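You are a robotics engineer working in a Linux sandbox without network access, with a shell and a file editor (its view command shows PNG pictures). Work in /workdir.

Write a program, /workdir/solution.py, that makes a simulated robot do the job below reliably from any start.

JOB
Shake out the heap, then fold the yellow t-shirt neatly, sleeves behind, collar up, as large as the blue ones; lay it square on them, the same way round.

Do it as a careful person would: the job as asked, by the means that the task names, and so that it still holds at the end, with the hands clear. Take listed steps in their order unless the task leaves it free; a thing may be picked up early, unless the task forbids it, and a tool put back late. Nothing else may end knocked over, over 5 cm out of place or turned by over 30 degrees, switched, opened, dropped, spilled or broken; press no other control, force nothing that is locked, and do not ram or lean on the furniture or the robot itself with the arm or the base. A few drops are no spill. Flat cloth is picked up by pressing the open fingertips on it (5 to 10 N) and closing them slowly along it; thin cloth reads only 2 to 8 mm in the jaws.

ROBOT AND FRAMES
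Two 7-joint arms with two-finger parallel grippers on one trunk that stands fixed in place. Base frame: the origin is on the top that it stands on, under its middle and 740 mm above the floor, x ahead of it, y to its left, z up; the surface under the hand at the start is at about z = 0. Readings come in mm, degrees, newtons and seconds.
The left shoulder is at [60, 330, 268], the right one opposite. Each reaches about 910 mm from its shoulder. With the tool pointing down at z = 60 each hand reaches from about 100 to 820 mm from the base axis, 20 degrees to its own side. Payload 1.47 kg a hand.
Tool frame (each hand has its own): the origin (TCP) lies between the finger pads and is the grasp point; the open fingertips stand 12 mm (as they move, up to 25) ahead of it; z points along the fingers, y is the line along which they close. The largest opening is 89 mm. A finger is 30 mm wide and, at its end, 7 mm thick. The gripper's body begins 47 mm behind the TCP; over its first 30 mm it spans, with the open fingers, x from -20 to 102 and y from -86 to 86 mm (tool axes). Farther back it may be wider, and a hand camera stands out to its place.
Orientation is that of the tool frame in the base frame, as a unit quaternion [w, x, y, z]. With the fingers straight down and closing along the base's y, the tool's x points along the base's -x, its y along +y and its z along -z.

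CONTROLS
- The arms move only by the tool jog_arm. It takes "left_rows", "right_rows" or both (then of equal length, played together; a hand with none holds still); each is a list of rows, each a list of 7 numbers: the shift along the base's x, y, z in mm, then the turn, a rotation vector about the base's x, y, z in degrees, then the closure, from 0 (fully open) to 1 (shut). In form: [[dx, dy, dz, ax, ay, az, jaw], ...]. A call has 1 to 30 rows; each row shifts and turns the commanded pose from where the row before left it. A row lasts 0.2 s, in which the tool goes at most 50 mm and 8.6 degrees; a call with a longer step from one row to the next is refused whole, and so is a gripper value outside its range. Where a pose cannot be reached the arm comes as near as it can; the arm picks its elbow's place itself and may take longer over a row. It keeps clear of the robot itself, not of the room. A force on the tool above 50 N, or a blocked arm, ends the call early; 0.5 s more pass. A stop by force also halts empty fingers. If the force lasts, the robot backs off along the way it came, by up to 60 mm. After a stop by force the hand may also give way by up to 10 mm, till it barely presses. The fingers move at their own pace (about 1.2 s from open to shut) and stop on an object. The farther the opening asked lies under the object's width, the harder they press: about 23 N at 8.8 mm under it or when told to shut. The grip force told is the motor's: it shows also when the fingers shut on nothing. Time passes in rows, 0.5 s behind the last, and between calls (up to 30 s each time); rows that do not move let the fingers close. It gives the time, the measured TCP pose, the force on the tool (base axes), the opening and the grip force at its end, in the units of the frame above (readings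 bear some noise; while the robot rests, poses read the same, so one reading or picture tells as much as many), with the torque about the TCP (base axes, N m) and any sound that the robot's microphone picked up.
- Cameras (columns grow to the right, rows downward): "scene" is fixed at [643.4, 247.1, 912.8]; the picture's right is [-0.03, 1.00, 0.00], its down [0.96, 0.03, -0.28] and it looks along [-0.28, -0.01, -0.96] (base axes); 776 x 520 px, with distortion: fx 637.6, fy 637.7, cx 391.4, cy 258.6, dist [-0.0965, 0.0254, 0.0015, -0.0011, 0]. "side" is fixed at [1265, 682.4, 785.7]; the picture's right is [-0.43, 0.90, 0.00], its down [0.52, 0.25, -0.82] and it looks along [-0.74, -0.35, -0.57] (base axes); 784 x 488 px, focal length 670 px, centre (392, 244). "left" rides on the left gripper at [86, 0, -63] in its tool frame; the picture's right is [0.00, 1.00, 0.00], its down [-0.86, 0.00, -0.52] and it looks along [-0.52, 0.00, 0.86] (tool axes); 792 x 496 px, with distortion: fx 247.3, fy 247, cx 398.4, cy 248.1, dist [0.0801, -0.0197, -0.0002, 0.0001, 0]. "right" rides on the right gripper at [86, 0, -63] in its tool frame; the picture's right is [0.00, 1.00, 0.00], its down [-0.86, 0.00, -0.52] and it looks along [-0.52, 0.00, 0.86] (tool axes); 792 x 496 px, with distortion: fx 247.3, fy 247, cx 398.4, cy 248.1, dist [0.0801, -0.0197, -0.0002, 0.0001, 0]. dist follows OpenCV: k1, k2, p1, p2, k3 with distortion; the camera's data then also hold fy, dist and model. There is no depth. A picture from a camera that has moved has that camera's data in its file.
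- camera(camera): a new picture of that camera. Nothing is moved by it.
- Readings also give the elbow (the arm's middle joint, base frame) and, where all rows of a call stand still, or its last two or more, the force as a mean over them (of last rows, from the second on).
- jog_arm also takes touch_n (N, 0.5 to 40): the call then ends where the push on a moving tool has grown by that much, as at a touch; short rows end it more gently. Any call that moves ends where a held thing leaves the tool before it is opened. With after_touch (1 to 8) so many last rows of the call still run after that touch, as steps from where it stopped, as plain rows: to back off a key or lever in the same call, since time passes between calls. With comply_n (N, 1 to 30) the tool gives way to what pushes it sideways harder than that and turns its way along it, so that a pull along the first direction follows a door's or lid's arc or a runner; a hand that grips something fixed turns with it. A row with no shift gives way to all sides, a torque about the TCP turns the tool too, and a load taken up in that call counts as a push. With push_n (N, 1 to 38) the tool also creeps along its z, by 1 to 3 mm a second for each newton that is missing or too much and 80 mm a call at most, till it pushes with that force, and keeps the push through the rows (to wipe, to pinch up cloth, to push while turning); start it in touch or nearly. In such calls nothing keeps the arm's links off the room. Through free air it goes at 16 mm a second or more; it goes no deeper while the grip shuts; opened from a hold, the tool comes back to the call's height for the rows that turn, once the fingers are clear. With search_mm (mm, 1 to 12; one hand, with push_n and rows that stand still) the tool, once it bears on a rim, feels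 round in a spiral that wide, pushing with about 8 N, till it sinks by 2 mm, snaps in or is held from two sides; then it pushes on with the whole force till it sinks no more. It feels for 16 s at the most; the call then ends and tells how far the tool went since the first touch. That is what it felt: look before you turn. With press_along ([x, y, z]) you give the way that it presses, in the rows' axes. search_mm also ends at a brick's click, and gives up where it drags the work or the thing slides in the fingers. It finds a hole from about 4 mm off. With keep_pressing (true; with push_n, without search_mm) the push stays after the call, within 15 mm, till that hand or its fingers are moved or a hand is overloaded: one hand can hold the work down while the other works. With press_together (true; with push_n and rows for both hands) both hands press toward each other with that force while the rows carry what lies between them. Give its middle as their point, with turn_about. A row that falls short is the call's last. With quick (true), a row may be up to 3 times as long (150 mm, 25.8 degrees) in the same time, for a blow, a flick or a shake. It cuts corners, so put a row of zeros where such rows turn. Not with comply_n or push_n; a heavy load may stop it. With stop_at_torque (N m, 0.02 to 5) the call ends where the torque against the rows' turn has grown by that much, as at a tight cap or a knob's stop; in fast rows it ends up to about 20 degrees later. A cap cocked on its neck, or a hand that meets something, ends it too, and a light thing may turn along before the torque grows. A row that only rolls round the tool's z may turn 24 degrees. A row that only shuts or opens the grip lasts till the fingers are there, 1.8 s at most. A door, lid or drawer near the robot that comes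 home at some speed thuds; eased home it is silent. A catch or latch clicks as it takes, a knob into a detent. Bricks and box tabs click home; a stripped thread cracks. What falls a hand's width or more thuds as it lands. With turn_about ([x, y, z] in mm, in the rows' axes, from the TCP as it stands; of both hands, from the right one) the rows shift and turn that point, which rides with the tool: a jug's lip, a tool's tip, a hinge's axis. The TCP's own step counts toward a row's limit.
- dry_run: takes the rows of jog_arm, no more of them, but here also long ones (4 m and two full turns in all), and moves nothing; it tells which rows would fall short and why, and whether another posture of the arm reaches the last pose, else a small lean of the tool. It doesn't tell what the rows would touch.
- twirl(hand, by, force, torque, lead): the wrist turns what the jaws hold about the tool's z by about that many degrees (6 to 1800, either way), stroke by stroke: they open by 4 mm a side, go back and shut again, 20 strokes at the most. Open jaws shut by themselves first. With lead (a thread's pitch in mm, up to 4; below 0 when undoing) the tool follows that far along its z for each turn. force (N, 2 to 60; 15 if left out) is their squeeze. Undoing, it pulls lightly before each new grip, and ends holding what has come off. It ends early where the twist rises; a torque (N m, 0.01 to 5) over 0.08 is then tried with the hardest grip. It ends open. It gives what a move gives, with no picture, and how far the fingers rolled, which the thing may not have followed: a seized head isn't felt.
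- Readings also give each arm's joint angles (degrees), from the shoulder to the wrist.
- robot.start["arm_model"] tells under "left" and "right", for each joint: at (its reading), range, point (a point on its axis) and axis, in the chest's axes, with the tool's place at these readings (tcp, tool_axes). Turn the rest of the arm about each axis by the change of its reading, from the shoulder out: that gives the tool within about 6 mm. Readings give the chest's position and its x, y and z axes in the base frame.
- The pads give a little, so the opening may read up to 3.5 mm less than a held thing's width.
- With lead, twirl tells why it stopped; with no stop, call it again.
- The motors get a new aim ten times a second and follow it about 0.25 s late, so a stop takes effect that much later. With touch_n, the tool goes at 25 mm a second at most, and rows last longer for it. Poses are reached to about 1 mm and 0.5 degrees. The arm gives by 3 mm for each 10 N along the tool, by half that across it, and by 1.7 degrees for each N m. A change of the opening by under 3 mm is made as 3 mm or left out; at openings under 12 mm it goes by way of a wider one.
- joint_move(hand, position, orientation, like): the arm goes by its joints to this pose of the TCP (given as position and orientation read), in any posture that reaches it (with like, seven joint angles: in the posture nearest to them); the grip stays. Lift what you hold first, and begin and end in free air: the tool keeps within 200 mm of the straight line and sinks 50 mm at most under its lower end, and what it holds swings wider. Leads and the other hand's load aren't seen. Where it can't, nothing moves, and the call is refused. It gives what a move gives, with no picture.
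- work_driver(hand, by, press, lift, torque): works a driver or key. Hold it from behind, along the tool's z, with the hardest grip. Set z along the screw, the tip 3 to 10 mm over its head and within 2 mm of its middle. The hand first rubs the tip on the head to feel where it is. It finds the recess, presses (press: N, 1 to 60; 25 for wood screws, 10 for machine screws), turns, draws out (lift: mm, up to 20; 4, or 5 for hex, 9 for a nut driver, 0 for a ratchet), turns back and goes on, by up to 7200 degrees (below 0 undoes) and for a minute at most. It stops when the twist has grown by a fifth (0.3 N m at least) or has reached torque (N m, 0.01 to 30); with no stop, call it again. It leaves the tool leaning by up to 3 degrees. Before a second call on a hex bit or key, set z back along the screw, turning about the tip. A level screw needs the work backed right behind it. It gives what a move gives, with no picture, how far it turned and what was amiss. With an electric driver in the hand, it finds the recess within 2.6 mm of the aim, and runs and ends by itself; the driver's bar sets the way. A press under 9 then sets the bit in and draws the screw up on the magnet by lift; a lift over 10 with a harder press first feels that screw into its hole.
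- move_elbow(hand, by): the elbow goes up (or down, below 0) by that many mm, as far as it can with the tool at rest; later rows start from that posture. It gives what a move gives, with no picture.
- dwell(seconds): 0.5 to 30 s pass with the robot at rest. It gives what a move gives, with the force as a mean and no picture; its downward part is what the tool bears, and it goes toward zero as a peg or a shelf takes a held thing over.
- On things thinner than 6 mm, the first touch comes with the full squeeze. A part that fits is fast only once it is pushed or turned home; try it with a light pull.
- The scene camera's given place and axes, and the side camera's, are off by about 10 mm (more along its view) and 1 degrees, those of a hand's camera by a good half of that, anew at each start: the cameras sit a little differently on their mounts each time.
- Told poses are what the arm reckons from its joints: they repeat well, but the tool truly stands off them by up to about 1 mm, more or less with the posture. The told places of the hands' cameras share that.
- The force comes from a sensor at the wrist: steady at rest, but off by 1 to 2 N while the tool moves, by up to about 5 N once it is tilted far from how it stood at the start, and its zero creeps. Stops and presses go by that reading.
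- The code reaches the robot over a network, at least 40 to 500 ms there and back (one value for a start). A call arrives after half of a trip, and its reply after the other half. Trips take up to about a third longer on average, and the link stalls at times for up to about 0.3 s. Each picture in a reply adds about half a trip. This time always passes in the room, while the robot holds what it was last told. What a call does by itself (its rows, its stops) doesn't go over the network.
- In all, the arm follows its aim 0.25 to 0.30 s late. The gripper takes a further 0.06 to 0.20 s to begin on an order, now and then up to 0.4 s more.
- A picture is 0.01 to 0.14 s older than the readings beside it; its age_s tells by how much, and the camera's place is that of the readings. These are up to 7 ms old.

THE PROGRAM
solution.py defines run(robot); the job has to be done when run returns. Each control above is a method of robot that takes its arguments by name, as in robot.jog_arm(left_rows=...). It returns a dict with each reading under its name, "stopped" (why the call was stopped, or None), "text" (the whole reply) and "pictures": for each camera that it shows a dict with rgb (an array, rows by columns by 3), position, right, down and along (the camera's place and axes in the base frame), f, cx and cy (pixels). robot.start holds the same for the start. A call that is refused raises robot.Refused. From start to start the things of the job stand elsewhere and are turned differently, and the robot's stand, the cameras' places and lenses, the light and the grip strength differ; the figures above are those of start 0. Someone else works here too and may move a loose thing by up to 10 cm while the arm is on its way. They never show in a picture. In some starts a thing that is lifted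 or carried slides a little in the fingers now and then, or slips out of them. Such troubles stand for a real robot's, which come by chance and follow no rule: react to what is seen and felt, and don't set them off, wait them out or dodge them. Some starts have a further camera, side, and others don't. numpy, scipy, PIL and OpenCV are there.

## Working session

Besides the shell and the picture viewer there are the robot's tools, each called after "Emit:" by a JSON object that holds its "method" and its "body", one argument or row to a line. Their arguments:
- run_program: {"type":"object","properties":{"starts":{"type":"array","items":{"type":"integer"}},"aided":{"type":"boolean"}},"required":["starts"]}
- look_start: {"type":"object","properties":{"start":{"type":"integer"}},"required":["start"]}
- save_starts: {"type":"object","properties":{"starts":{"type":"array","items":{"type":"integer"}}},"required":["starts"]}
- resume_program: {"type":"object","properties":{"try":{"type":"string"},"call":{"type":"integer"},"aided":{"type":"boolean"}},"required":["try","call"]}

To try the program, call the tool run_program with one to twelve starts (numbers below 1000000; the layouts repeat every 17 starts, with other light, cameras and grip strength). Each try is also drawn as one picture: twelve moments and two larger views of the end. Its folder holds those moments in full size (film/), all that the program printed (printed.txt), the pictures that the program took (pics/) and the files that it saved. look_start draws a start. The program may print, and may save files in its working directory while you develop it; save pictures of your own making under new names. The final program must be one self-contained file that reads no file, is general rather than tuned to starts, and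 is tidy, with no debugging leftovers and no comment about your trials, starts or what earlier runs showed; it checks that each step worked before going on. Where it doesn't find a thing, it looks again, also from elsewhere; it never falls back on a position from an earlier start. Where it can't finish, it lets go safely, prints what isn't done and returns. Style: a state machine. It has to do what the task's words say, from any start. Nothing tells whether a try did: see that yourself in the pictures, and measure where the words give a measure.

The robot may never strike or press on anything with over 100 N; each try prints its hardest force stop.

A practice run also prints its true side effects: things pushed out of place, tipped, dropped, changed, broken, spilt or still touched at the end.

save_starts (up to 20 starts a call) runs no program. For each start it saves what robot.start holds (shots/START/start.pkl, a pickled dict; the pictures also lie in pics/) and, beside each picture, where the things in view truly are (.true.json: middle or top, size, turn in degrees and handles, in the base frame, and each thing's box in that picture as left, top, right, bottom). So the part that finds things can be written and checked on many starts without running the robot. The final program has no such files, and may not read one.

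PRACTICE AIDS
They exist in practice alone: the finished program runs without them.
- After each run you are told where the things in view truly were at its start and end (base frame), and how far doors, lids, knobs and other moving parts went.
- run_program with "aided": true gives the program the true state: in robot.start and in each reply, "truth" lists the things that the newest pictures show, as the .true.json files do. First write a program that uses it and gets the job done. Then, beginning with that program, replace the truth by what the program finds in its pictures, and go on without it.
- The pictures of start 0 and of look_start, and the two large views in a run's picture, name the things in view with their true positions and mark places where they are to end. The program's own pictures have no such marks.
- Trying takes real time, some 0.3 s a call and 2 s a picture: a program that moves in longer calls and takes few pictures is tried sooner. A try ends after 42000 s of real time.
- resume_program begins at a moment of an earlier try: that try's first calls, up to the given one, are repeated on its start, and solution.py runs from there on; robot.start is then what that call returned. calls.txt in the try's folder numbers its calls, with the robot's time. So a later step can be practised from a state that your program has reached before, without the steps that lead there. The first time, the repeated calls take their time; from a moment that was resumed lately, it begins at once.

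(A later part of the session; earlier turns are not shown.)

```bash
cd /workdir; cat src/e_moves.py
```

```text
# ---------------------------------------------------------------- moving the hands

PINCH_FORCE, TAUT = 5.0, 3.5
DEPTH = 11.0                # how far inside an edge the middle of the jaws is set
HOVER = 105.0
STEEPEST = 54.0             # the most that the tool may lean in a pinch


class Reach:
    """A coarse table of how hard it is for a hand to be at a place, with its best lean."""
    LEVELS = np.array([5, 140, 280, 420, 560, 700])
    LINE = np.arange(-960, 961, 40.0)

    def __init__(self, planner, hand):
        arm = planner.arms[hand]
        self.base = arm.base
        cells = np.stack(np.meshgrid(self.LINE, self.LINE, self.LEVELS, indexing="ij"), -1)
        near = (norm(cells[..., :2]) < 960) & (planner.room.on_table(cells + arm.base) > -330)
        away = cells[near]
        costs = np.full(len(away), 40.0)
        for extra, swivel in ((0, 0), (25, 0), (-25, 0), (0, 0.6), (0, -0.6), (0, 1.1), (0, -1.1)):
            hard = (costs > 2) & (norm(away) < (850 if swivel else 1200))
            low, around = away[hard, 2] < 100, bearing(away[hard])
            lean = np.minimum(easy_lean(away[hard]) + extra, np.where(low, STEEPEST, 90))
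            q, miss = arm.postures(away[hard] + arm.base, tool_down(around, lean, around), swivel)
            strain = planner.strain(hand, q, miss, planner.columns[other(hand)])
            costs[hard] = np.minimum(costs[hard], strain + (lean / np.where(low, 25, 70)) ** 2 + 2 * swivel ** 2)
        self.costs = np.full(near.shape, 40.0)
        self.costs[near] = np.minimum(costs + (np.maximum(240 - norm(away[:, :2]), 0) / 55) ** 2, 40)

    def cost(self, points):
        x, y, z = np.moveaxis(points - self.base, -1, 0)
        index = [(x - self.LINE[0]) / 40, (y - self.LINE[0]) / 40, np.interp(z, self.LEVELS, range(len(self.LEVELS)))]
        return ndi.map_coordinates(self.costs, np.reshape(index, (3, -1)), order=1, mode="nearest").reshape(x.shape)

    def path_cost(self, paths):
        """The worst cost along paths (..., stages, 3); the arm cannot sweep through the pole."""
        away = paths - self.base
        beside, beyond = away @ np.cross(UP, -self.base) > 0, away @ unit(-self.base) > norm(self.base) - 40
        swept = (beside[..., 1:] != beside[..., :-1]) & (beyond[..., 1:] | beyond[..., :-1])
        return self.cost(paths).max(-1) + 40 * swept.any(-1)

    def bones(self, points):
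        """Roughly where the arm is, from the upper arm to the gripper, with its hand at these points."""
        away, shoulder = points - self.base, self.base + 268 * UP
        lean = np.radians(easy_lean(away))[..., None]
        back = np.cos(lean) * UP - np.sin(lean) * unit(away * [1, 1, 0])
        wrist = points + 272 * back
        span = wrist - shoulder
        rise = np.sqrt(np.maximum(345 ** 2 - norm(span) ** 2 / 4, 0))[..., None]
        elbow = shoulder + 0.46 * span + rise * unit(UP - unit(span) * unit(span)[..., 2:])
        return np.stack([(shoulder + elbow) / 2, elbow, (2 * elbow + wrist) / 3, (elbow + 2 * wrist) / 3, wrist,
                         points + 170 * back, points + 70 * back], -2)


class Grip:
    """A grasp of an edge with all its layers: one finger stands on the cloth and stays there,
    the other is set down beside the cloth and sweeps the edge against the first."""

    def __init__(self, edge, outward, depth=DEPTH, play=15.0):
        self.outward, self.opening, self.play = unit(at_height(outward, 0)), 2 * depth + 12, play
        self.middle = edge - depth * self.outward
        self.held = self.middle - 0.4 * self.opening * self.outward

    def yaws(self, base):
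        """The tool's yaws that close the jaws across the edge, the easier first. A tool that has to lean
        far must close across its lean instead, so that both fingers touch."""
        radial = bearing(self.held - base)
        turn = wrap(2 * (bearing(self.outward) + 90 - radial)) / 2
        allowed = np.interp(easy_lean(self.middle - base), [3, 15, 35], [90, 45, 12])
        if allowed < 90:
            return [radial + np.clip(turn, -allowed, allowed)]
        return [radial + turn, radial + turn - np.copysign(180, turn)]

    def keys(self, yaw, base):
        pitch = min(22 + easy_lean(self.middle - base), STEEPEST)
        lean = -6 * (self.outward @ heading(yaw + 90)) * heading(yaw + 90)
        return [Key(self.middle + UP * HOVER, yaw, 12, pitch + 10, self.play + 10, lean),
                Key(self.middle, yaw, 0, pitch, self.play, lean)]


def lean_apart(keys):
    """Where two hands come close, point their fingers toward each other so that the wrists have room."""
    for pair in zip(*keys.values()) if len(keys) == 2 else ():
        for key, partner in (pair, pair[::-1]):
            toward = (partner.position - key.position) * [1, 1, 0]
            lean = np.clip((230 - norm(toward)) / 5, 0, 18) * unit(toward)
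            key.lean = key.lean + (lean if key.roll else (lean @ heading(key.yaw)) * heading(key.yaw))


class Handler:
    """Moves the hands about, looks with them, pinches cloth and lets it go."""

    def __init__(self, body, room):
        self.body, self.room = body, room
        self.planner = Planner(body.arms, room)
        self.rng = self.planner.rng
        self.reach = {hand: Reach(self.planner, hand) for hand in HANDS}
        self.bases = {hand: arm.base for hand, arm in body.arms.items()}
        self.posts = [(np.zeros(3), 46.0)] + [(base, 52.0) for base in self.bases.values()]
        self.stance = None      # the postures of the last look

    def free(self, points, overlap=0.0):
        """How far the points lie from the walls and the robot's feet, and from the table's edges and the pile,
        which they may overlap by so much."""
        gaps = [norm((points - post)[..., :2]) - radius - 12 for post, radius in self.posts]
        return np.minimum.reduce(gaps + [self.room.from_walls(points), self.room.on_table(points) + 0.7 * overlap,
                                         self.room.pile.outside(points) + overlap])

    def pair_cost(self, left, right):
        """How hard it is for the two hands to go along these paths (..., stages, 3) without the arms meeting."""
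        cost = np.array(self.reach["left"].path_cost(left) + self.reach["right"].path_cost(right))
        near = cost < 40
        left, right = self.reach["left"].bones(left[near]), self.reach["right"].bones(right[near])
        cost[near] += (np.maximum(175 - sphere_gaps(left, 0, right, 0).min((1, 2)), 0) / 20) ** 2
        return cost

    # ---- going about with empty hands

    def steps(self, goals):
        """Joint moves that bring the hands to these postures in turn; where they block each other, one steps aside."""
        body, planner = self.body, self.planner

        def orders():
            yield list(goals.items())
            yield list(goals.items())[::-1]
            for hand in HANDS * 3:
                busy = np.linspace(body.posture(other(hand)), goals[other(hand)], 5)
                refuge = self.aside(hand, busy, False)
                if refuge is not None:
                    yield [(hand, refuge), (other(hand), goals[other(hand)]), (hand, goals[hand])]
            for hand, last in zip(HANDS * 4, np.repeat(HANDS * 2, 2)):
                yield [*((arm, planner.tucked(arm)) for arm in (hand, other(hand))),
                       *((arm, goals[arm]) for arm in (other(last), last))]

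        for order in orders():
            stands = {hand: body.posture(hand) for hand in HANDS}
            steps = []
            for hand, goal in order:
                if np.abs(goal - stands[hand]).max() < 0.02:
                    continue
                others = body.arms[other(hand)].spheres(stands[other(hand)][None])[0]
                clear = planner.clearance(hand, goal[None], others)[0] > 4
                route = planner.route(hand, stands[hand], goal, others, HOVER) if clear else None
                if route is None:
                    break
                steps += [(hand, posture) for posture in route]
                stands[hand] = goal
            else:
                return steps
        raise Trouble("there is no free way for the arms")

    def travel(self, goals):
        """Bring empty hands to these postures, planning anew where an arm comes out otherwise than asked."""
        goals = {**{hand: self.body.posture(hand) for hand in HANDS}, **goals}
        for _ in range(4):
            for hand, posture in self.steps(goals):
                self.body.swing(hand, posture)
                arrived = posture is goals[hand] or np.array_equal(posture, goals[hand])
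                if arrived:
                    goals[hand] = self.body.posture(hand)
                if np.abs(self.body.posture(hand) - posture).max() > 0.2:
                    break
            else:
                return
        raise Trouble("the arms do not take the postures asked")

    def resting(self, hand, count):
        """Postures in which an empty hand may wait, its present one first, and their misses."""
        arm, rng = self.body.arms[hand], self.rng
        around = rng.uniform(-150, 150, count)
        places = arm.base + heading(around) * rng.uniform(220, 500, (count, 1)) + UP * rng.uniform(180, 310, (count, 1))
        q, miss = arm.postures(places, tool_down(around + rng.uniform(-60, 60, count)), rng.normal(0, 0.3, count))
        miss += 99 * ~arm.plain(q)
        q[0], miss[0] = self.body.posture(hand), 0
        return q, miss

    def aside(self, hand, postures, carrying=True):
        """A posture for an idle hand, clear of the other arm in these postures and of what hangs from it; or None."""
        arm, now = self.body.arms[hand], self.body.posture(hand)
        q, miss = self.resting(hand, 250)
        busy = self.body.arms[other(hand)].spheres(np.r_[postures, (postures[1:] + postures[:-1]) / 2])[:, 4:]
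        cloth = np.array([at_height(p, z) for p in busy[:, -1] for z in np.arange(0, p[2], 130)])
        centres = arm.spheres(q)[:, 4:]
        gap = sphere_gaps(centres, RADII[4:], busy.reshape(-1, 3), np.tile(RADII[4:], len(busy))).min(1)
        brush = sphere_gaps(centres, RADII[4:], cloth, 0).min(1) if carrying else np.inf
        strain = self.planner.strain(hand, q, miss)
        cost = strain + (np.maximum(70 - gap, 0) / 20) ** 2 + (np.maximum(150 - brush, 0) / 50) ** 2 + self.effort(now, q)
        cost[0] -= 1
        best = cost.argmin()
        return q[best] if gap[best] > 20 and strain[best] < 10 else None

    @staticmethod
    def effort(start, goals):
        """How far the postures are from the start; swinging the whole arm round counts most, above all past the pole."""
        past_pole = (goals[..., 0] + 0.7 * goals[..., 2] > 1.85) != (start[0] + 0.7 * start[2] > 1.85)
        return 0.5 * np.abs(goals - start).max(-1) + 0.8 * (goals[..., 0] - start[0]) ** 2 + 4 * past_pole

    def lookout(self, hand, points, weights, others, watcher=None):
        """A posture in which the hand's camera sees the most of the points, from as steeply above as can be."""
        arm, count = self.body.arms[hand], 260
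        middle = np.average(points, 0, weights + 1e-6)
        size = np.clip(norm(points - middle).max(), 170, 330)
        eyes = middle + self.rng.normal(size=(count, 3)) * [130, 130, 0]
        eyes += (arm.base - middle) * self.rng.uniform(0, 0.7, (count, 1)) ** 2
        eyes[:, 2] = size * self.rng.uniform(1.15, 1.9, count).clip(260 / size, 600 / size)
        level = tool_down(bearing(eyes - arm.base) + self.rng.uniform(-130, 130, count))
        aim = unit(middle + self.rng.normal(size=(count, 3)) * [40, 40, 0] - eyes)
        pivot = np.cross(level @ unit([-0.33, 0, 0.94]), aim)
        frames = spin(unit(pivot) * np.arcsin(norm(pivot))[:, None]) @ level
        places = eyes - frames @ CAMERA_PLACE
        q, miss = arm.postures(places, frames, self.rng.normal(0, 0.3, count))
        miss += 99 * ~arm.plain(q)
        if watcher is not None:
            # The second arm may as well stay where it is, or step aside, if it cannot see more.
            q[:40], miss[:40] = self.resting(hand, 40)
            places[:40], frames[:40] = arm.pose(q[:40])
            eyes = places + frames @ CAMERA_PLACE
        centres = arm.spheres(q)
        local = (points - eyes[:, None]) @ frames @ CAMERA_AXES.T
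        seen = (np.abs(local[..., 0]) < 1.35 * local[..., 2]) & (np.abs(local[..., 1]) < 0.9 * local[..., 2])
        seen &= unhidden(eyes, points, own_blinds(centres, places, frames))
        seen &= unhidden(eyes, points, np.r_[POLE_SPHERES, with_radii(others, RADII + 12)])
        steep = np.abs(unit(eyes[:, None] - points)[..., 2])
        strain = self.planner.strain(hand, q, miss, others)
        cost = (strain + 100 * (strain > 5) + 0.5 * self.effort(self.body.posture(hand), q)
                + 12 * np.average(1 - seen * steep ** 1.5, 1, weights + 1e-6) + 30 * (places[:, 2] < 175))
        if watcher is not None:
            eye, watched = watcher
            cost += 25 * (~unhidden(np.tile(eye, (count, 1)), watched, with_radii(centres, RADII + 20))).mean(1)
        best = cost.argmin()
        return cost[best], q[best], eyes[best], seen[best]

    def view(self, camera):
        """A new picture, with the spheres that may hide things in it."""
        view = self.body.look(camera)
        view.blinds = np.concatenate([POLE_SPHERES] + [
            own_blinds(self.body.spheres(hand), *self.body.pose(hand)) if hand == camera
            else with_radii(self.body.spheres(hand), RADII + 14) for hand in HANDS])
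        return view

    def survey(self, points):
        """Views of the points from both hands and from the scene camera, the best first."""
        points = points[self.rng.permutation(len(points))[:90]]
        ones = np.ones(len(points))
        for _ in range(5):
            found = {hand: self.lookout(hand, points, ones, self.planner.columns[other(hand)]) for hand in HANDS}
            first = min(HANDS, key=lambda hand: found[hand][0])
            _, posture, eye, seen = found[first]
            others = self.body.arms[first].spheres(posture[None])[0]
            cost, second = self.lookout(other(first), points, ones + 5 * ~seen, others, (eye, points))[:2]
            if cost < 100:
                return self.views_from({other(first): second, first: posture})
        raise Trouble("the hands find no place to look from")

    def views_from(self, stance):
        """The views with the arms in these postures; that of the arm named last comes first."""
        self.travel(stance)
        self.stance = stance
        return [self.view(camera) for camera in (*reversed(stance), "scene")]

    # ---- pinching and carrying

    def plan(self, keys):
        """Courses along the keys of one hand or both, or None."""
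        lean_apart(keys)
        for order in [list(keys), list(keys)[::-1]][:len(keys)]:
            courses, others = {}, self.planner.columns[other(order[0])]
            if len(keys) == 2:
                others = np.array([np.r_[others[:GRIPPER], key.position + TOOL_SPHERES[:, 2:3] * key.frame()[:, 2]]
                                   for key in keys[order[1]]])
            for hand in order:
                course = courses[hand] = self.planner.shape(hand, keys[hand], others)
                if hand != order[-1] and course.strain < 30:
                    # The other hand's path is only a guess so far; it will give way.
                    course.strain = self.planner.roll(hand, course.postures[:1], course.positions[None], course.frames[None])[0][0]
                if course.strain > 10:
                    break
                others = self.body.arms[hand].spheres(courses[hand].postures)
            else:
                return courses
            if len(courses) == 1:
                return None
        return None

    def plan_any(self, options, keys_for):
        """The best grips and courses among options, which hold a grip and its aim for each hand; or None."""
        found = []
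        for option in options:
            grips = {hand: grip for hand, (grip, _) in option.items()}
            for yaws in itertools.product(*(grip.yaws(self.bases[hand]) for hand, grip in grips.items())):
                courses = self.plan({hand: keys_for(*option[hand], yaw, self.bases[hand]) for hand, yaw in zip(option, yaws)})
                if courses:
                    found.append((sum(course.cost for course in courses.values()), grips, courses))
            if found:
                return min(found, key=lambda plan: plan[0])[1:]
        return None

    def hands_for(self, jobs):
        """Ways to give one or two jobs, each a grip and its aim, to the hands: the easier first, with its cost."""
        places = np.array([[grip.middle] for grip, _ in jobs])
        if len(jobs) == 1:
            ways = [(self.reach[hand].path_cost(places[0]), {hand: jobs[0]}) for hand in HANDS]
        else:
            ways = zip(self.pair_cost(places, places[::-1]), (dict(zip(HANDS, jobs)), dict(zip(HANDS, jobs[::-1]))))
        return sorted((way for way in ways if way[0] < 38), key=lambda way: way[0])

    def approach(self, courses):
        """Bring the hands to the courses' first key, and an idle one out of the way."""
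        goals = {hand: course.postures[0] for hand, course in courses.items()}
        if len(courses) == 1:
            (hand, course), = courses.items()
            goals = {other(hand): self.aside(other(hand), course.postures), **goals}
            if goals[other(hand)] is None:
                raise Trouble("there is no place for the idle arm")
        self.travel(goals)
        if not self.can_follow(courses, 0):
            raise Trouble("the arms cannot do the move from the postures they took")

    def can_follow(self, courses, first):
        """Whether the arms can go on from where they are through the courses' keys from this one on."""
        others = None
        for hand, course in courses.items():
            positions, frames = (np.r_[[now], keys[first:]] for now, keys in zip(self.body.pose(hand), (course.positions, course.frames)))
            strain, postures = self.planner.roll(hand, self.body.posture(hand)[None], positions[None], frames[None], others)
            if strain[0] > 14:
                return False
            others = self.body.arms[hand].spheres(postures[0])
        return True

    def pinch(self, grips, courses):
        """Come down to the courses' second key, press lightly and shut the jaws."""
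        down, openings = poses(courses, 1), {hand: grip.opening for hand, grip in grips.items()}
        near = {hand: (place + (sag(frame, openings[hand]) - sag(frame, 8.0)) * UP, frame)
                for hand, (place, frame) in down.items()}
        above = {hand: (place + 25 * UP, frame) for hand, (place, frame) in near.items()}
        Rows(self.body, courses).to(above, 150, openings, 3).to(near, 125).play()
        inward = {hand: frame[:, 1] * (frame[:, 1] @ (grips[hand].held - grips[hand].middle)) * [1, 1, 0]
                  for hand, (_, frame) in down.items()}
        Rows(self.body, courses).rest(3).by(inward, opening=0.0).play(push_n=PINCH_FORCE, press_along=[0, 0, -1])
        self.check_hold(courses)

    def stretch(self, courses, key):
        """Move the hands apart toward a key till the cloth is taut, and narrow the courses to that span.
        If the arms cannot go on so close together, one of them lets go."""
        rows = Rows(self.body, courses)
        rows.by({hand: course.positions[key] - course.positions[key - 1] for hand, course in courses.items()}, 50)
        rows.play(touch_n=TAUT)
        span = norm(self.body.pose("left")[0] - self.body.pose("right")[0]) - 8 * bool(self.body.now["stopped"])
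        planned = {hand: course.positions for hand, course in courses.items()}
        middle = sum(planned.values()) / 2
        for hand, course in courses.items():
            course.positions = middle + unit(planned[hand] - middle) * span / 2
        if not self.can_follow(courses, key):
            Rows(self.body, [min(HANDS, key=self.body.width)]).by(0 * UP, opening=40.0).play()
            for hand, course in courses.items():
                course.positions = planned[hand]

    def check_hold(self, hands):
        for hand in hands:
            if self.body.width(hand) < 1.0:
                raise Trouble(f"the {hand} hand holds no cloth")

    def let_go(self, courses):
        """Open a little, stroke the pinched cloth flat on the way to the last key but one, and leave by the last."""
        gap = max(self.body.width(hand) for hand in courses) + 24
        (Rows(self.body, courses).by(0.6 * UP, opening=gap, least=2).by(0.4 * UP)
         .to(poses(courses, -2), 120).to(poses(courses, -1), 250).by(10 * UP, opening=WIDEST).play())

    def let_go_anywhere(self):
        """After a trouble: lower what hangs from the hands, open them and rise clear of the table."""
        body = self.body
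        busy = [hand for hand in HANDS if body.opening[hand] < WIDEST - 5 or body.pose(hand)[0][2] < HOVER - 15]
        if not busy:
            return
        for lowering in (True, False):
            places = {hand: body.pose(hand)[0] for hand in busy}
            shifts = {hand: self.vertical(hand, HOVER + 25 - z if (z > HOVER + 25) == lowering else 0.0)
                      for hand, (_, _, z) in places.items()}
            if lowering:
                Rows(body, busy).by(shifts).by(3 * UP, opening=60.0, least=4).play()
            else:
                Rows(body, busy).by(shifts, 150).by(3 * UP, opening=WIDEST, least=2).play()

    def vertical(self, hand, wanted):
        """As much of a shift straight up or down as the arm has room for."""
        place, frame = self.body.pose(hand)
        posture, others = self.body.posture(hand)[None], self.body.spheres(other(hand))
        allowed = max(self.planner.strain(hand, posture, 0, others)[0] + 2, 12)
        shares = np.linspace(0, 1, 6)
        positions = place + shares[:, None, None] * np.array([0 * UP, wanted * UP])
        worst = self.planner.roll(hand, np.repeat(posture, 6, 0), positions, np.tile(frame, (6, 2, 1, 1)), others)[0]
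        return np.max(shares[worst < allowed], initial=0) * wanted * UP
```

```bash
cd /workdir; cat src/f_plans.py
```

```text
# ---------------------------------------------------------------- planning the folds

FOLD_OPENING, FOLD_MARGIN = 32.0, 6.0   # the jaws' opening at an edge, and how far inside it the outer finger is set
INSET = FOLD_OPENING + FOLD_MARGIN
FLAP_ROLL = 4.0       # a fold comes out this much short of the line that the cloth is mirrored about
STROKE = 24.0         # how far the fingers stroke on after letting go
HEM_GRIP, SLEEVE_GRIP = 32.0, 333.0     # how far up from the hem a side is taken
SHOULDER_GRIP = 76.0  # how far from the middle the shoulders are taken for the last fold
FOLD_LEANS = (0, 0, 6, 14, 22, 26, 26, 10)


def fold_keys(grip, target, yaw, base):
    """Pinch, carry over to the target with the fingers leaning back toward the fold, stroke on and leave.
    The arc is as low as lets the cloth peel off the table without dragging."""
    way = target - grip.held
    ahead, radius = unit(way * [1, 1, 0]), max(norm(way[:2]) / 2, 28)
    arc = [grip.held + share * way + height * radius * UP
           for share, height in ((0.12, 0.35), (0.3, 0.68), (0.5, 0.8), (0.7, 0.68), (0.88, 0.35), (1, 0))]
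    beyond = target + STROKE * ahead
    keys = grip.keys(yaw, base)
    for place, lean in zip(arc + [beyond + 3 * UP, beyond + HOVER * UP], FOLD_LEANS):
        forced = easy_lean(place - base)
        keys.append(Key(place, yaw, 6 + lean + forced + 0.15 * place[2], 28 + forced, 15, -lean * max(1 - forced / 25, 0) * ahead))
    return keys


def side_fold(frame, side, line, edges=((HEM[0], HEM_GRIP), (SLEEVE_TIP[0] - 14, SLEEVE_GRIP))):
    """Held points and targets for folding a side in along a line, taking it at these points of its edge."""
    held = np.array(edges, float)
    held[:, 0] -= np.clip(held[:, 0] - line - 2, 24, INSET)
    targets = np.c_[np.minimum(2 * (line + FLAP_ROLL) - held[:, 0], line - 22), held[:, 1]]
    return frame.at(held * [side, 1]) + 7 * UP, frame.at(targets * [side, 1]) + 17 * UP


def half_fold(frame, length, shoulders=(462, 462)):
    """Held points and targets for bringing the shoulders over onto the hem, or beyond it to get this length."""
    held = np.c_[[SHOULDER_GRIP, -SHOULDER_GRIP], np.subtract(shoulders, INSET)]
    top = np.mean(shoulders) + 11
    targets = np.c_[held[:, 0], top - held[:, 1] - max(2 * length - top, 0)]
    return frame.at(held) + 11 * UP, frame.at(targets) + 27 * UP


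def fold_cost(handler, held, targets):
    """How hard a two-handed move is: with the left hand at the first point, and with it at the second."""
    a, b = (np.stack([held[..., k, :], (held + targets)[..., k, :] / 2, targets[..., k, :]], -2) for k in (0, 1))
    return np.array([handler.pair_cost(a, b), handler.pair_cost(b, a)])


# ---------------------------------------------------------------- planning the way of the folded shirt to the pile

DRAW_OPENING = 42.0
DRAW_INSET, CORNER_INSET = DRAW_OPENING + 7, DRAW_OPENING + 25
PACKET_HEIGHT = 16.0
TRAIL = 185.0         # a folded shirt drawn by a corner follows like a trailer of this length
STAGE_COST = 8.0


def draw_keys(room, grip, track, yaw, base):
    """Pinch, draw the cloth along a track of places and headings, low but clear of the pile, and set it down."""
    places, angles = track
    turned = yaw + angles - angles[0]
    ahead = np.minimum(room.pile.outside(places), room.pile.outside(places + 50 * heading(angles)))
    heights = np.interp(ahead, [25, 110], [room.pile.height, 0]) + PACKET_HEIGHT + 14
    end = at_height(places[-1], room.ground(places[-1]) + PACKET_HEIGHT + 5)
    beyond = end + 0.6 * STROKE * heading(angles[-1])
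    path = [*np.c_[places[:, :2], heights], end, beyond + 12 * UP, beyond + HOVER * UP]
    return grip.keys(yaw, base) + [Key(place, turn, 18 + easy_lean(place - base), 30 + easy_lean(place - base), 18)
                                   for place, turn in zip(path, np.r_[turned, [turned[-1]] * 3])]


class Carrier:
    """Two hands on one edge drag the folded shirt exactly. Where they cannot, one hand tows it by a corner first."""

    def __init__(self, handler, size):
        self.handler, self.room, self.size = handler, handler.room, size
        pile = self.room.pile
        line = np.arange(-260, 261, 20.0)
        side, up, turn = (part.ravel() for part in np.meshgrid(line, line, np.arange(-56, 57, 8.0)))
        near = Box(pile.at(np.c_[side, up]), pile.angle + turn, size)
        costs = np.minimum(self.drag_costs(near, pile, 30).min(0) + self.hardship(near), 18 + (self.misfit(near) / 4) ** 2)
        self.tows = [Tow(self, hand, corner, near[costs < 25], costs[costs < 25]) for hand in HANDS for corner in CORNERS]

    def hardship(self, shirts):
        """Corners may brush the robot's feet, but the shirt must stay on the table."""
        brush = sum((np.maximum(radius + 10 - shirts.outside(post), 0) / 48) ** 4 for post, radius in self.handler.posts)
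        return brush + (np.maximum(-self.room.on_table(shirts.corners()), 0).max(-1) / 30) ** 2

    @staticmethod
    def edge_grips(size, edge):
        """The two held points on an edge, which lies so many degrees round from the collar."""
        out, along = heading(edge + 90)[:2], heading(edge)[:2]
        return out * (np.abs(out) @ size / 2 - DRAW_INSET) + np.outer([1, -1], along) * (np.abs(along) @ size / 2 - 28)

    def drag_costs(self, shirts, goals, doubt=0.0):
        """How hard it is to drag shirts to goals by each edge. Cloth can only be pulled: both hands must go ahead,
        even if the shirt lies off by the doubt."""
        turn, chord = wrap(goals.angle - shirts.angle), goals.origin - shirts.origin
        stages = [shirts.toward(goals, share) for share in (0, 0.33, 0.67, 1)]
        costs = np.full((4, len(turn)), 60.0)
        for cost, edge in zip(costs, (0, 90, 180, 270)):
            held = self.edge_grips(shirts.size, edge)
            aside, ahead = Frame(0 * UP, shirts.angle + turn / 2 + edge).local(chord).T
            pushed = (np.maximum(np.abs(aside) + 0.6 * doubt - 0.75 * ahead, 0)
                      + np.maximum(np.radians(np.abs(turn)) * norm(held[0] - held[1]) / 2 + doubt - ahead, 0))
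            rough = (pushed / 6) ** 2 + 4 * (aside / np.maximum(ahead, 30)) ** 2 + (turn / 45) ** 2 + norm(chord) / 200
            near = rough < 40
            places = np.stack([stage[near].at(held) for stage in stages], 1)
            step = self.room.pile.outside(places[:, 0] + DRAW_OPENING / 2 * heading(stages[0].angle[near] + edge)[:, None])
            uneven = (np.maximum(np.minimum(step + 24 + doubt / 3, 48 + doubt / 3 - step), 0) / 9) ** 2
            a, b = np.moveaxis(places + (self.room.ground(places)[..., None] + PACKET_HEIGHT) * UP, 2, 0)
            reach = np.minimum(self.handler.pair_cost(a, b), self.handler.pair_cost(b, a))
            cost[near] = (rough[near] + np.minimum(uneven, 14).max(1) + reach + 1.5 * (edge != 180)
                          + sum(self.hardship(stage[near]) for stage in stages[1:]))
        return costs

    def cost(self, shirts):
        """How hard it is to bring shirts that lie about so onto the pile."""
        tows = np.min([tow.cost(shirts) for tow in self.tows], 0)
        return np.minimum(self.drag_costs(shirts, self.room.pile, 20).min(0), tows + STAGE_COST)

    def misfit(self, shirts):
        """How far the worst edge of each shirt lies from the pile's."""
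        corners = self.room.pile.local(shirts.corners())
        return np.maximum(np.abs(corners.max(-2) - self.size / 2), np.abs(corners.min(-2) + self.size / 2)).max(-1)

    def moves(self, shirt):
        """Moves toward the pile, the best first: the cost of all that remains, where the shirt ends, the hands' jobs."""
        rng, pile, count = self.handler.rng, self.room.pile, 3000
        spread = rng.uniform(0, 1, (count, 1)) ** 2 * rng.normal(size=(count, 3))
        goals = Box(np.r_[pile.origin + 16 * spread, shirt.origin + rng.normal(size=(count, 3)) * 130],
                    np.r_[pile.angle + 4 * spread[:, 2], shirt.angle + rng.normal(size=count) * 35], shirt.size)
        later = np.minimum((self.misfit(goals) / 4) ** 2, STAGE_COST + self.cost(goals) + self.hardship(goals))
        moves = []
        for edge, costs in zip((0, 90, 180, 270), self.drag_costs(shirt, goals) + later):
            for index in np.argsort(costs)[[0, 6]]:
                stages = shirt.toward(goals[index], np.linspace(0, 1, 3 + int(norm(goals.origin[index] - shirt.origin) / 90)))
                tracks = np.moveaxis(stages.at(self.edge_grips(shirt.size, edge)), 1, 0)
                jobs = [self.job(places, stages.angle + edge) for places in tracks]
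                moves.append((costs[index], goals[index], [option for _, option in self.handler.hands_for(jobs)]))
        for tow in self.tows:
            cost, goal, places, angles = tow.way(shirt)
            if len(places) > 1:
                moves.append((cost + STAGE_COST, goal, [{tow.hand: self.job(places, angles)}]))
        return sorted(moves, key=lambda move: move[0])

    def job(self, places, angles):
        held = at_height(places[0], self.room.ground(places[0]) + PACKET_HEIGHT)
        return Grip(held, heading(angles[0]), DRAW_OPENING), (places, angles)


class Tow:
    """The ways in which one hand can draw the folded shirt by one corner, grown backward from where it may end."""
    STEP, CELL, SECTOR = 35.0, 28.0, 8.0
    BENDS = np.array([0, 1 / 600, -1 / 600, 1 / 300, -1 / 300, 1 / 190, -1 / 190])

    def __init__(self, carrier, hand, corner, ends, end_costs):
        self.hand, self.corner, self.size = hand, corner, carrier.size
        self.behind = TRAIL + CORNER_INSET - norm(self.size / 2)   # from the shirt's middle back to the trailer's tail
        self.skew = bearing(corner * self.size) - 90
        self.costs = np.full((80, 80, int(360 / self.SECTOR)), 50.0)
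        reach = carrier.handler.reach[hand]
        (tail, angle), cost, parent = self.tail(ends), end_costs + 3.0 * (corner[1] > 0), np.full(len(end_costs), -1)
        layers, first = [], 0
        while True:
            cost = cost + (reach.cost(tail + TRAIL * heading(angle) + 50 * UP) / 9) ** 2
            cells = np.ravel_multi_index(self.cells(tail, angle), self.costs.shape)
            order = np.argsort(cost)
            keep = order[np.unique(cells[order], return_index=True)[1]]
            keep = keep[cost[keep] < self.costs.flat[cells[keep]] - 0.3]
            self.costs.flat[cells[keep]] = cost[keep]
            layers.append((tail[keep], angle[keep], cost[keep], parent[keep]))
            if not len(keep):
                break
            bend, grown = np.tile(self.BENDS, len(keep)), np.repeat(keep, len(self.BENDS))
            turn = np.degrees(bend * self.STEP)
            tail, angle = tail[grown] - self.STEP * heading(angle[grown] - turn / 2), angle[grown] - turn
            cost = cost[grown] + 0.08 + 0.6 * (200 * bend) ** 2 + carrier.hardship(self.shirt(tail, angle))
            parent, first = first + np.repeat(np.arange(len(keep)), len(self.BENDS)), first + len(keep)
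        self.tails, self.angles, self.totals, self.parents = (np.concatenate(part) for part in zip(*layers))
        self.costs = ndi.minimum_filter(self.costs, 2, mode="wrap")

    def cells(self, tails, angles):
        x, y = np.clip(tails[:, :2] / self.CELL + 40, 0, 79).astype(int).T
        return x, y, (angles // self.SECTOR).astype(int) % self.costs.shape[2]

    def tail(self, shirts):
        angle = shirts.angle + self.skew
        return shirts.origin - self.behind * heading(angle), angle

    def shirt(self, tails, angles):
        return Box(tails + self.behind * heading(angles), angles - self.skew, self.size)

    def cost(self, shirts):
        return self.costs[self.cells(*self.tail(shirts))]

    def way(self, shirt):
        """The best way from where the shirt lies: its cost, where the shirt ends, the hand's places and headings."""
        if not len(self.totals):
            return np.inf, shirt, [], []
        tail, angle = self.tail(shirt)
        misses = norm(self.tails - tail) ** 2 + norm(self.tails - tail + TRAIL * (heading(self.angles) - heading(angle))) ** 2
        totals = self.totals + misses / 400
        chain = [totals.argmin()]
        while self.parents[chain[-1]] >= 0:
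            chain.append(self.parents[chain[-1]])
        angles = np.degrees(np.unwrap(np.radians(np.r_[angle, self.angles[chain[1:]]])))
        places = self.tails[chain] + TRAIL * heading(angles)
        places[0] = shirt.at(self.corner * shirt.size / 2) - CORNER_INSET * heading(angle)
        for _ in range(2):
            places[1:-1] = (places[:-2] + 2 * places[1:-1] + places[2:]) / 4
        chosen = np.unique(np.r_[0, np.arange(len(chain) - 1, 0, -2)])
        return totals.min(), self.shirt(self.tails[chain[-1]], angles[-1]), places[chosen], angles[chosen]


# ---------------------------------------------------------------- planning where and how the shirt is laid out

class Hold:
    """A way to hold the shirt up: how near it brings it to lying flat, how far apart the hands get at most,
    how far and how wide the cloth hangs, and where on the laid cloth it is likely to be taken next."""

    def __init__(self, worth, span, hang, width, next_grips):
        self.worth, self.span, self.hang, self.width, self.next_grips = worth, span, hang, width, next_grips


# By the parts in the hands: hem corners (H), sleeve tips (S), shoulders (A).
HOLDS = {"HH": Hold(1.0, 322, 450, 340, [(150, 40), (-150, 40)]),
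         "AA": Hold(0.62, 320, 410, 400, [(150, 400), (-150, 400)]),
         "SS": Hold(0.55, 480, 380, 400, [(120, 370), (-120, 370)]),
         "AS": Hold(0.55, 400, 400, 400, [(140, 390), (-140, 390)]),
         "HS": Hold(0.5, 480, 380, 440, [(170, 60), (100, 340)]),
         "AH": Hold(0.42, 470, 380, 440, [(170, 60), (100, 340)])}
ONE_HAND = Hold(0.25, 0, 530, 220, [(0, 40), (0, 480)])


class Spots:
    """Places all over the table for laying the shirt out. The grips end near a spot's origin, the cloth trails up."""

    def __init__(self, handler, carrier):
        self.handler, room, size = handler, handler.room, carrier.size
        u, v, angle = np.meshgrid(np.arange(room.end - TABLE_LENGTH, room.end, 30.0),
                                  np.arange(room.wall - TABLE_DEPTH, room.wall, 30.0), np.arange(0, 360, 12.0))
        frames = Frame(u.reshape(-1, 1) * room.axes[0] + v.reshape(-1, 1) * room.axes[1], angle.ravel())
        usable = handler.free(frames.at([(0, 20), (0, 150), (0, 300)])).min(1) > 30
        self.frames = frames = frames[usable]
        outline = pattern()[::3]
        gaps = handler.free(frames.at(outline), np.maximum(np.abs(outline[:, 0]) - 135, 0))
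        cramped = (np.maximum(25 - gaps, 0) / 14) ** 2 + (np.maximum(25 - handler.free(frames.at(outline)), 0) / 50) ** 2
        roomy = cramped.max(1) < 40
        frames = frames[roomy]
        folds = [side_fold(frames, side, size[0] / 2) for side in (1, -1)] + [half_fold(frames, size[1])]
        folded = Box(frames.at([0, size[1] / 2]), frames.angle + 180, size)
        costs = np.full(u.size, 80.0)
        costs[np.flatnonzero(usable)[roomy]] = np.minimum(
            cramped.max(1)[roomy] + sum(fold_cost(handler, *fold).min(0) for fold in folds) + 0.5 * carrier.cost(folded), 80)
        nearby = ndi.uniform_filter(costs.reshape(u.shape), 3, mode=["nearest", "nearest", "wrap"])
        self.folding = (0.6 * costs + 0.4 * nearby.ravel())[usable]   # how hard the rest of the job is from each spot
        self.folding -= self.folding.min()
        self.astray = norm(self.frames.at([0, 240]) - self.frames[self.folding.argmin()].at([0, 240]))
        self.last_lay = {end: self.layings(dict.fromkeys(HANDS), HOLDS["HH"], lambda side: self.folding + 100 * (side != end))[0][0]
                         for end in (1, -1)}

    def shun(self, frame, cost):
        """Count the spots round this one as harder from now on."""
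        apart = norm(self.frames.origin - frame.origin) ** 2 + (4 * wrap(self.frames.angle - frame.angle)) ** 2
        self.folding = self.folding + cost * np.exp(-apart / 60 ** 2)

    def holding(self, points):
        """How hard it is to take two points of the laid cloth: with the left hand at the first, and at the second."""
        places = self.frames.at(points) + 8 * UP
        return np.array([self.handler.pair_cost(places[:, [k]], places[:, [1 - k]]) for k in (0, 1)])

    def layings(self, grips, hold, liking):
        """Ways to lay out the hanging cloth by drawing it along, the best first: cost, spot and the hands' paths.
        Liking gives more cost for each spot, by the side (1, -1) of it at which the left hand ends."""
        handler, frames, hands = self.handler, self.frames, list(grips)
        length = hold.hang + 55
        footprint = np.stack(np.meshgrid(np.linspace(-0.5, 0.5, 4) * hold.width, np.linspace(0, length - 35, 5)), -1)
        cramped = (np.maximum(30 - handler.free(frames.at(footprint.reshape(-1, 2)), 25), 0) ** 2).mean(1) / 60
        starts = frames.at([(-hold.span / 2, length), (hold.span / 2, length)])
        cramped += (np.maximum(60 - handler.room.from_walls(starts), 0) ** 2).sum(1) / 300
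        shares, options = np.array([1, 0.7, 0.35, 0]), []
        for side in (1, -1)[:len(hands)]:
            base = cramped + liking(side)
            near = np.argsort(base)[:2500]
            spots = frames[near]
            for lift, low in ((0.92, 0), (0.8, 3.5), (0.68, 14)):
                paths, whole = {}, {}
                for hand in hands:
                    offset = side * hold.span / 2 * (1 if hand == "left" else -1)
                    places = spots.at(np.c_[offset + 0 * shares, 25 + shares * length])
                    paths[hand] = places + np.maximum(shares * lift * length, handler.room.ground(places))[..., None] * UP + 10 * UP
                    start = grips[hand].held if grips[hand] else paths[hand][:, -1:]
                    rise = start + np.array([[0.1, 0.1, 0.3], [0.55, 0.55, 0.8]]) * (paths[hand][:, :1] - start)
                    whole[hand] = np.concatenate([rise, paths[hand]], 1)
                if len(hands) == 2:
                    cost = handler.pair_cost(whole["left"], whole["right"])
                else:
                    cost = handler.reach[hands[0]].path_cost(whole[hands[0]])
                cost = cost + base[near] + low
                options += [(cost[i], spots[i], {hand: path[i] for hand, path in paths.items()}) for i in np.argsort(cost)[:80]]
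        chosen, tried = [], []
        for option in sorted(options, key=lambda option: option[0]):
            path = np.concatenate(list(option[2].values()))
            if len(chosen) < 5 and all(norm(path - earlier).max() > 70 for earlier in tried):
                tried.append(path)
                chosen.append(option)
        return chosen

    def lay_keys(self, grips, spot, paths):
        """Pinch, rise in three keys, move apart to the top of the path, come down it, stroke on and leave."""
        middle = np.mean([grip.held for grip in grips.values()], 0)
        top = np.mean([path[0] for path in paths.values()], 0)
        pair, ahead = len(grips) == 2, -spot.up
        turn = 0.0
        if pair:
            turn = (wrap(bearing(paths["left"][0] - paths["right"][0]) - 90)
                    - wrap(bearing(grips["left"].held - grips["right"].held) - 90))
        keys = {}
        for hand, grip in grips.items():
            base, path = self.handler.bases[hand], paths[hand]
            radial = bearing(grip.held - base)
            last_radial = radial + wrap(bearing(path[-1] - base) - radial)
            yaw = grip.yaws(base)[0]
            if pair:
                # The pinched edge, which lies across the jaws, is to end pointing ahead.
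                last_yaw = yaw + turn + wrap(bearing(ahead) - bearing(grip.outward) - turn).clip(-70, 70)
            else:
                last_yaw = last_radial + wrap(2 * (bearing(ahead) + 90 - last_radial)) / 2
            twist = (yaw - radial + last_yaw - last_radial) / 2
            if abs(twist) > 95:
                yaw, last_yaw = yaw - np.copysign(180, twist), last_yaw - np.copysign(180, twist)
            swing = 35 if pair else 70
            rise = []
            for share, height in ((0.1, 0.3), (0.55, 0.8), (1, 1)):
                out = spin(np.radians(share * turn) * UP) @ (grip.held - middle)
                out = unit(out) * max(min(0.94 * norm(out), norm(path[0] - top) - 8), 0)
                rise.append(Key(at_height(middle + share * (top - middle) + out, height * top[2]),
                                yaw + share * (last_yaw - yaw), 85 * height, 40 * height + 35, swing + 15 * (share < 1)))
            forced = easy_lean(path[-1] - base)
            down = [Key(place, last_yaw, roll, pitch, swing)
                    for place, roll, pitch in zip(path, (85, 75, 55, 28), (65, 60, 55, 30 + forced))]
            beyond = path[-1] + STROKE * ahead
            keys[hand] = grip.keys(yaw, base) + rise + down + [Key(beyond + 3 * UP, last_yaw, 28, 30 + forced, swing),
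                                                               Key(beyond + HOVER * UP, last_yaw, 40, 40 + forced, swing)]
        return keys
```

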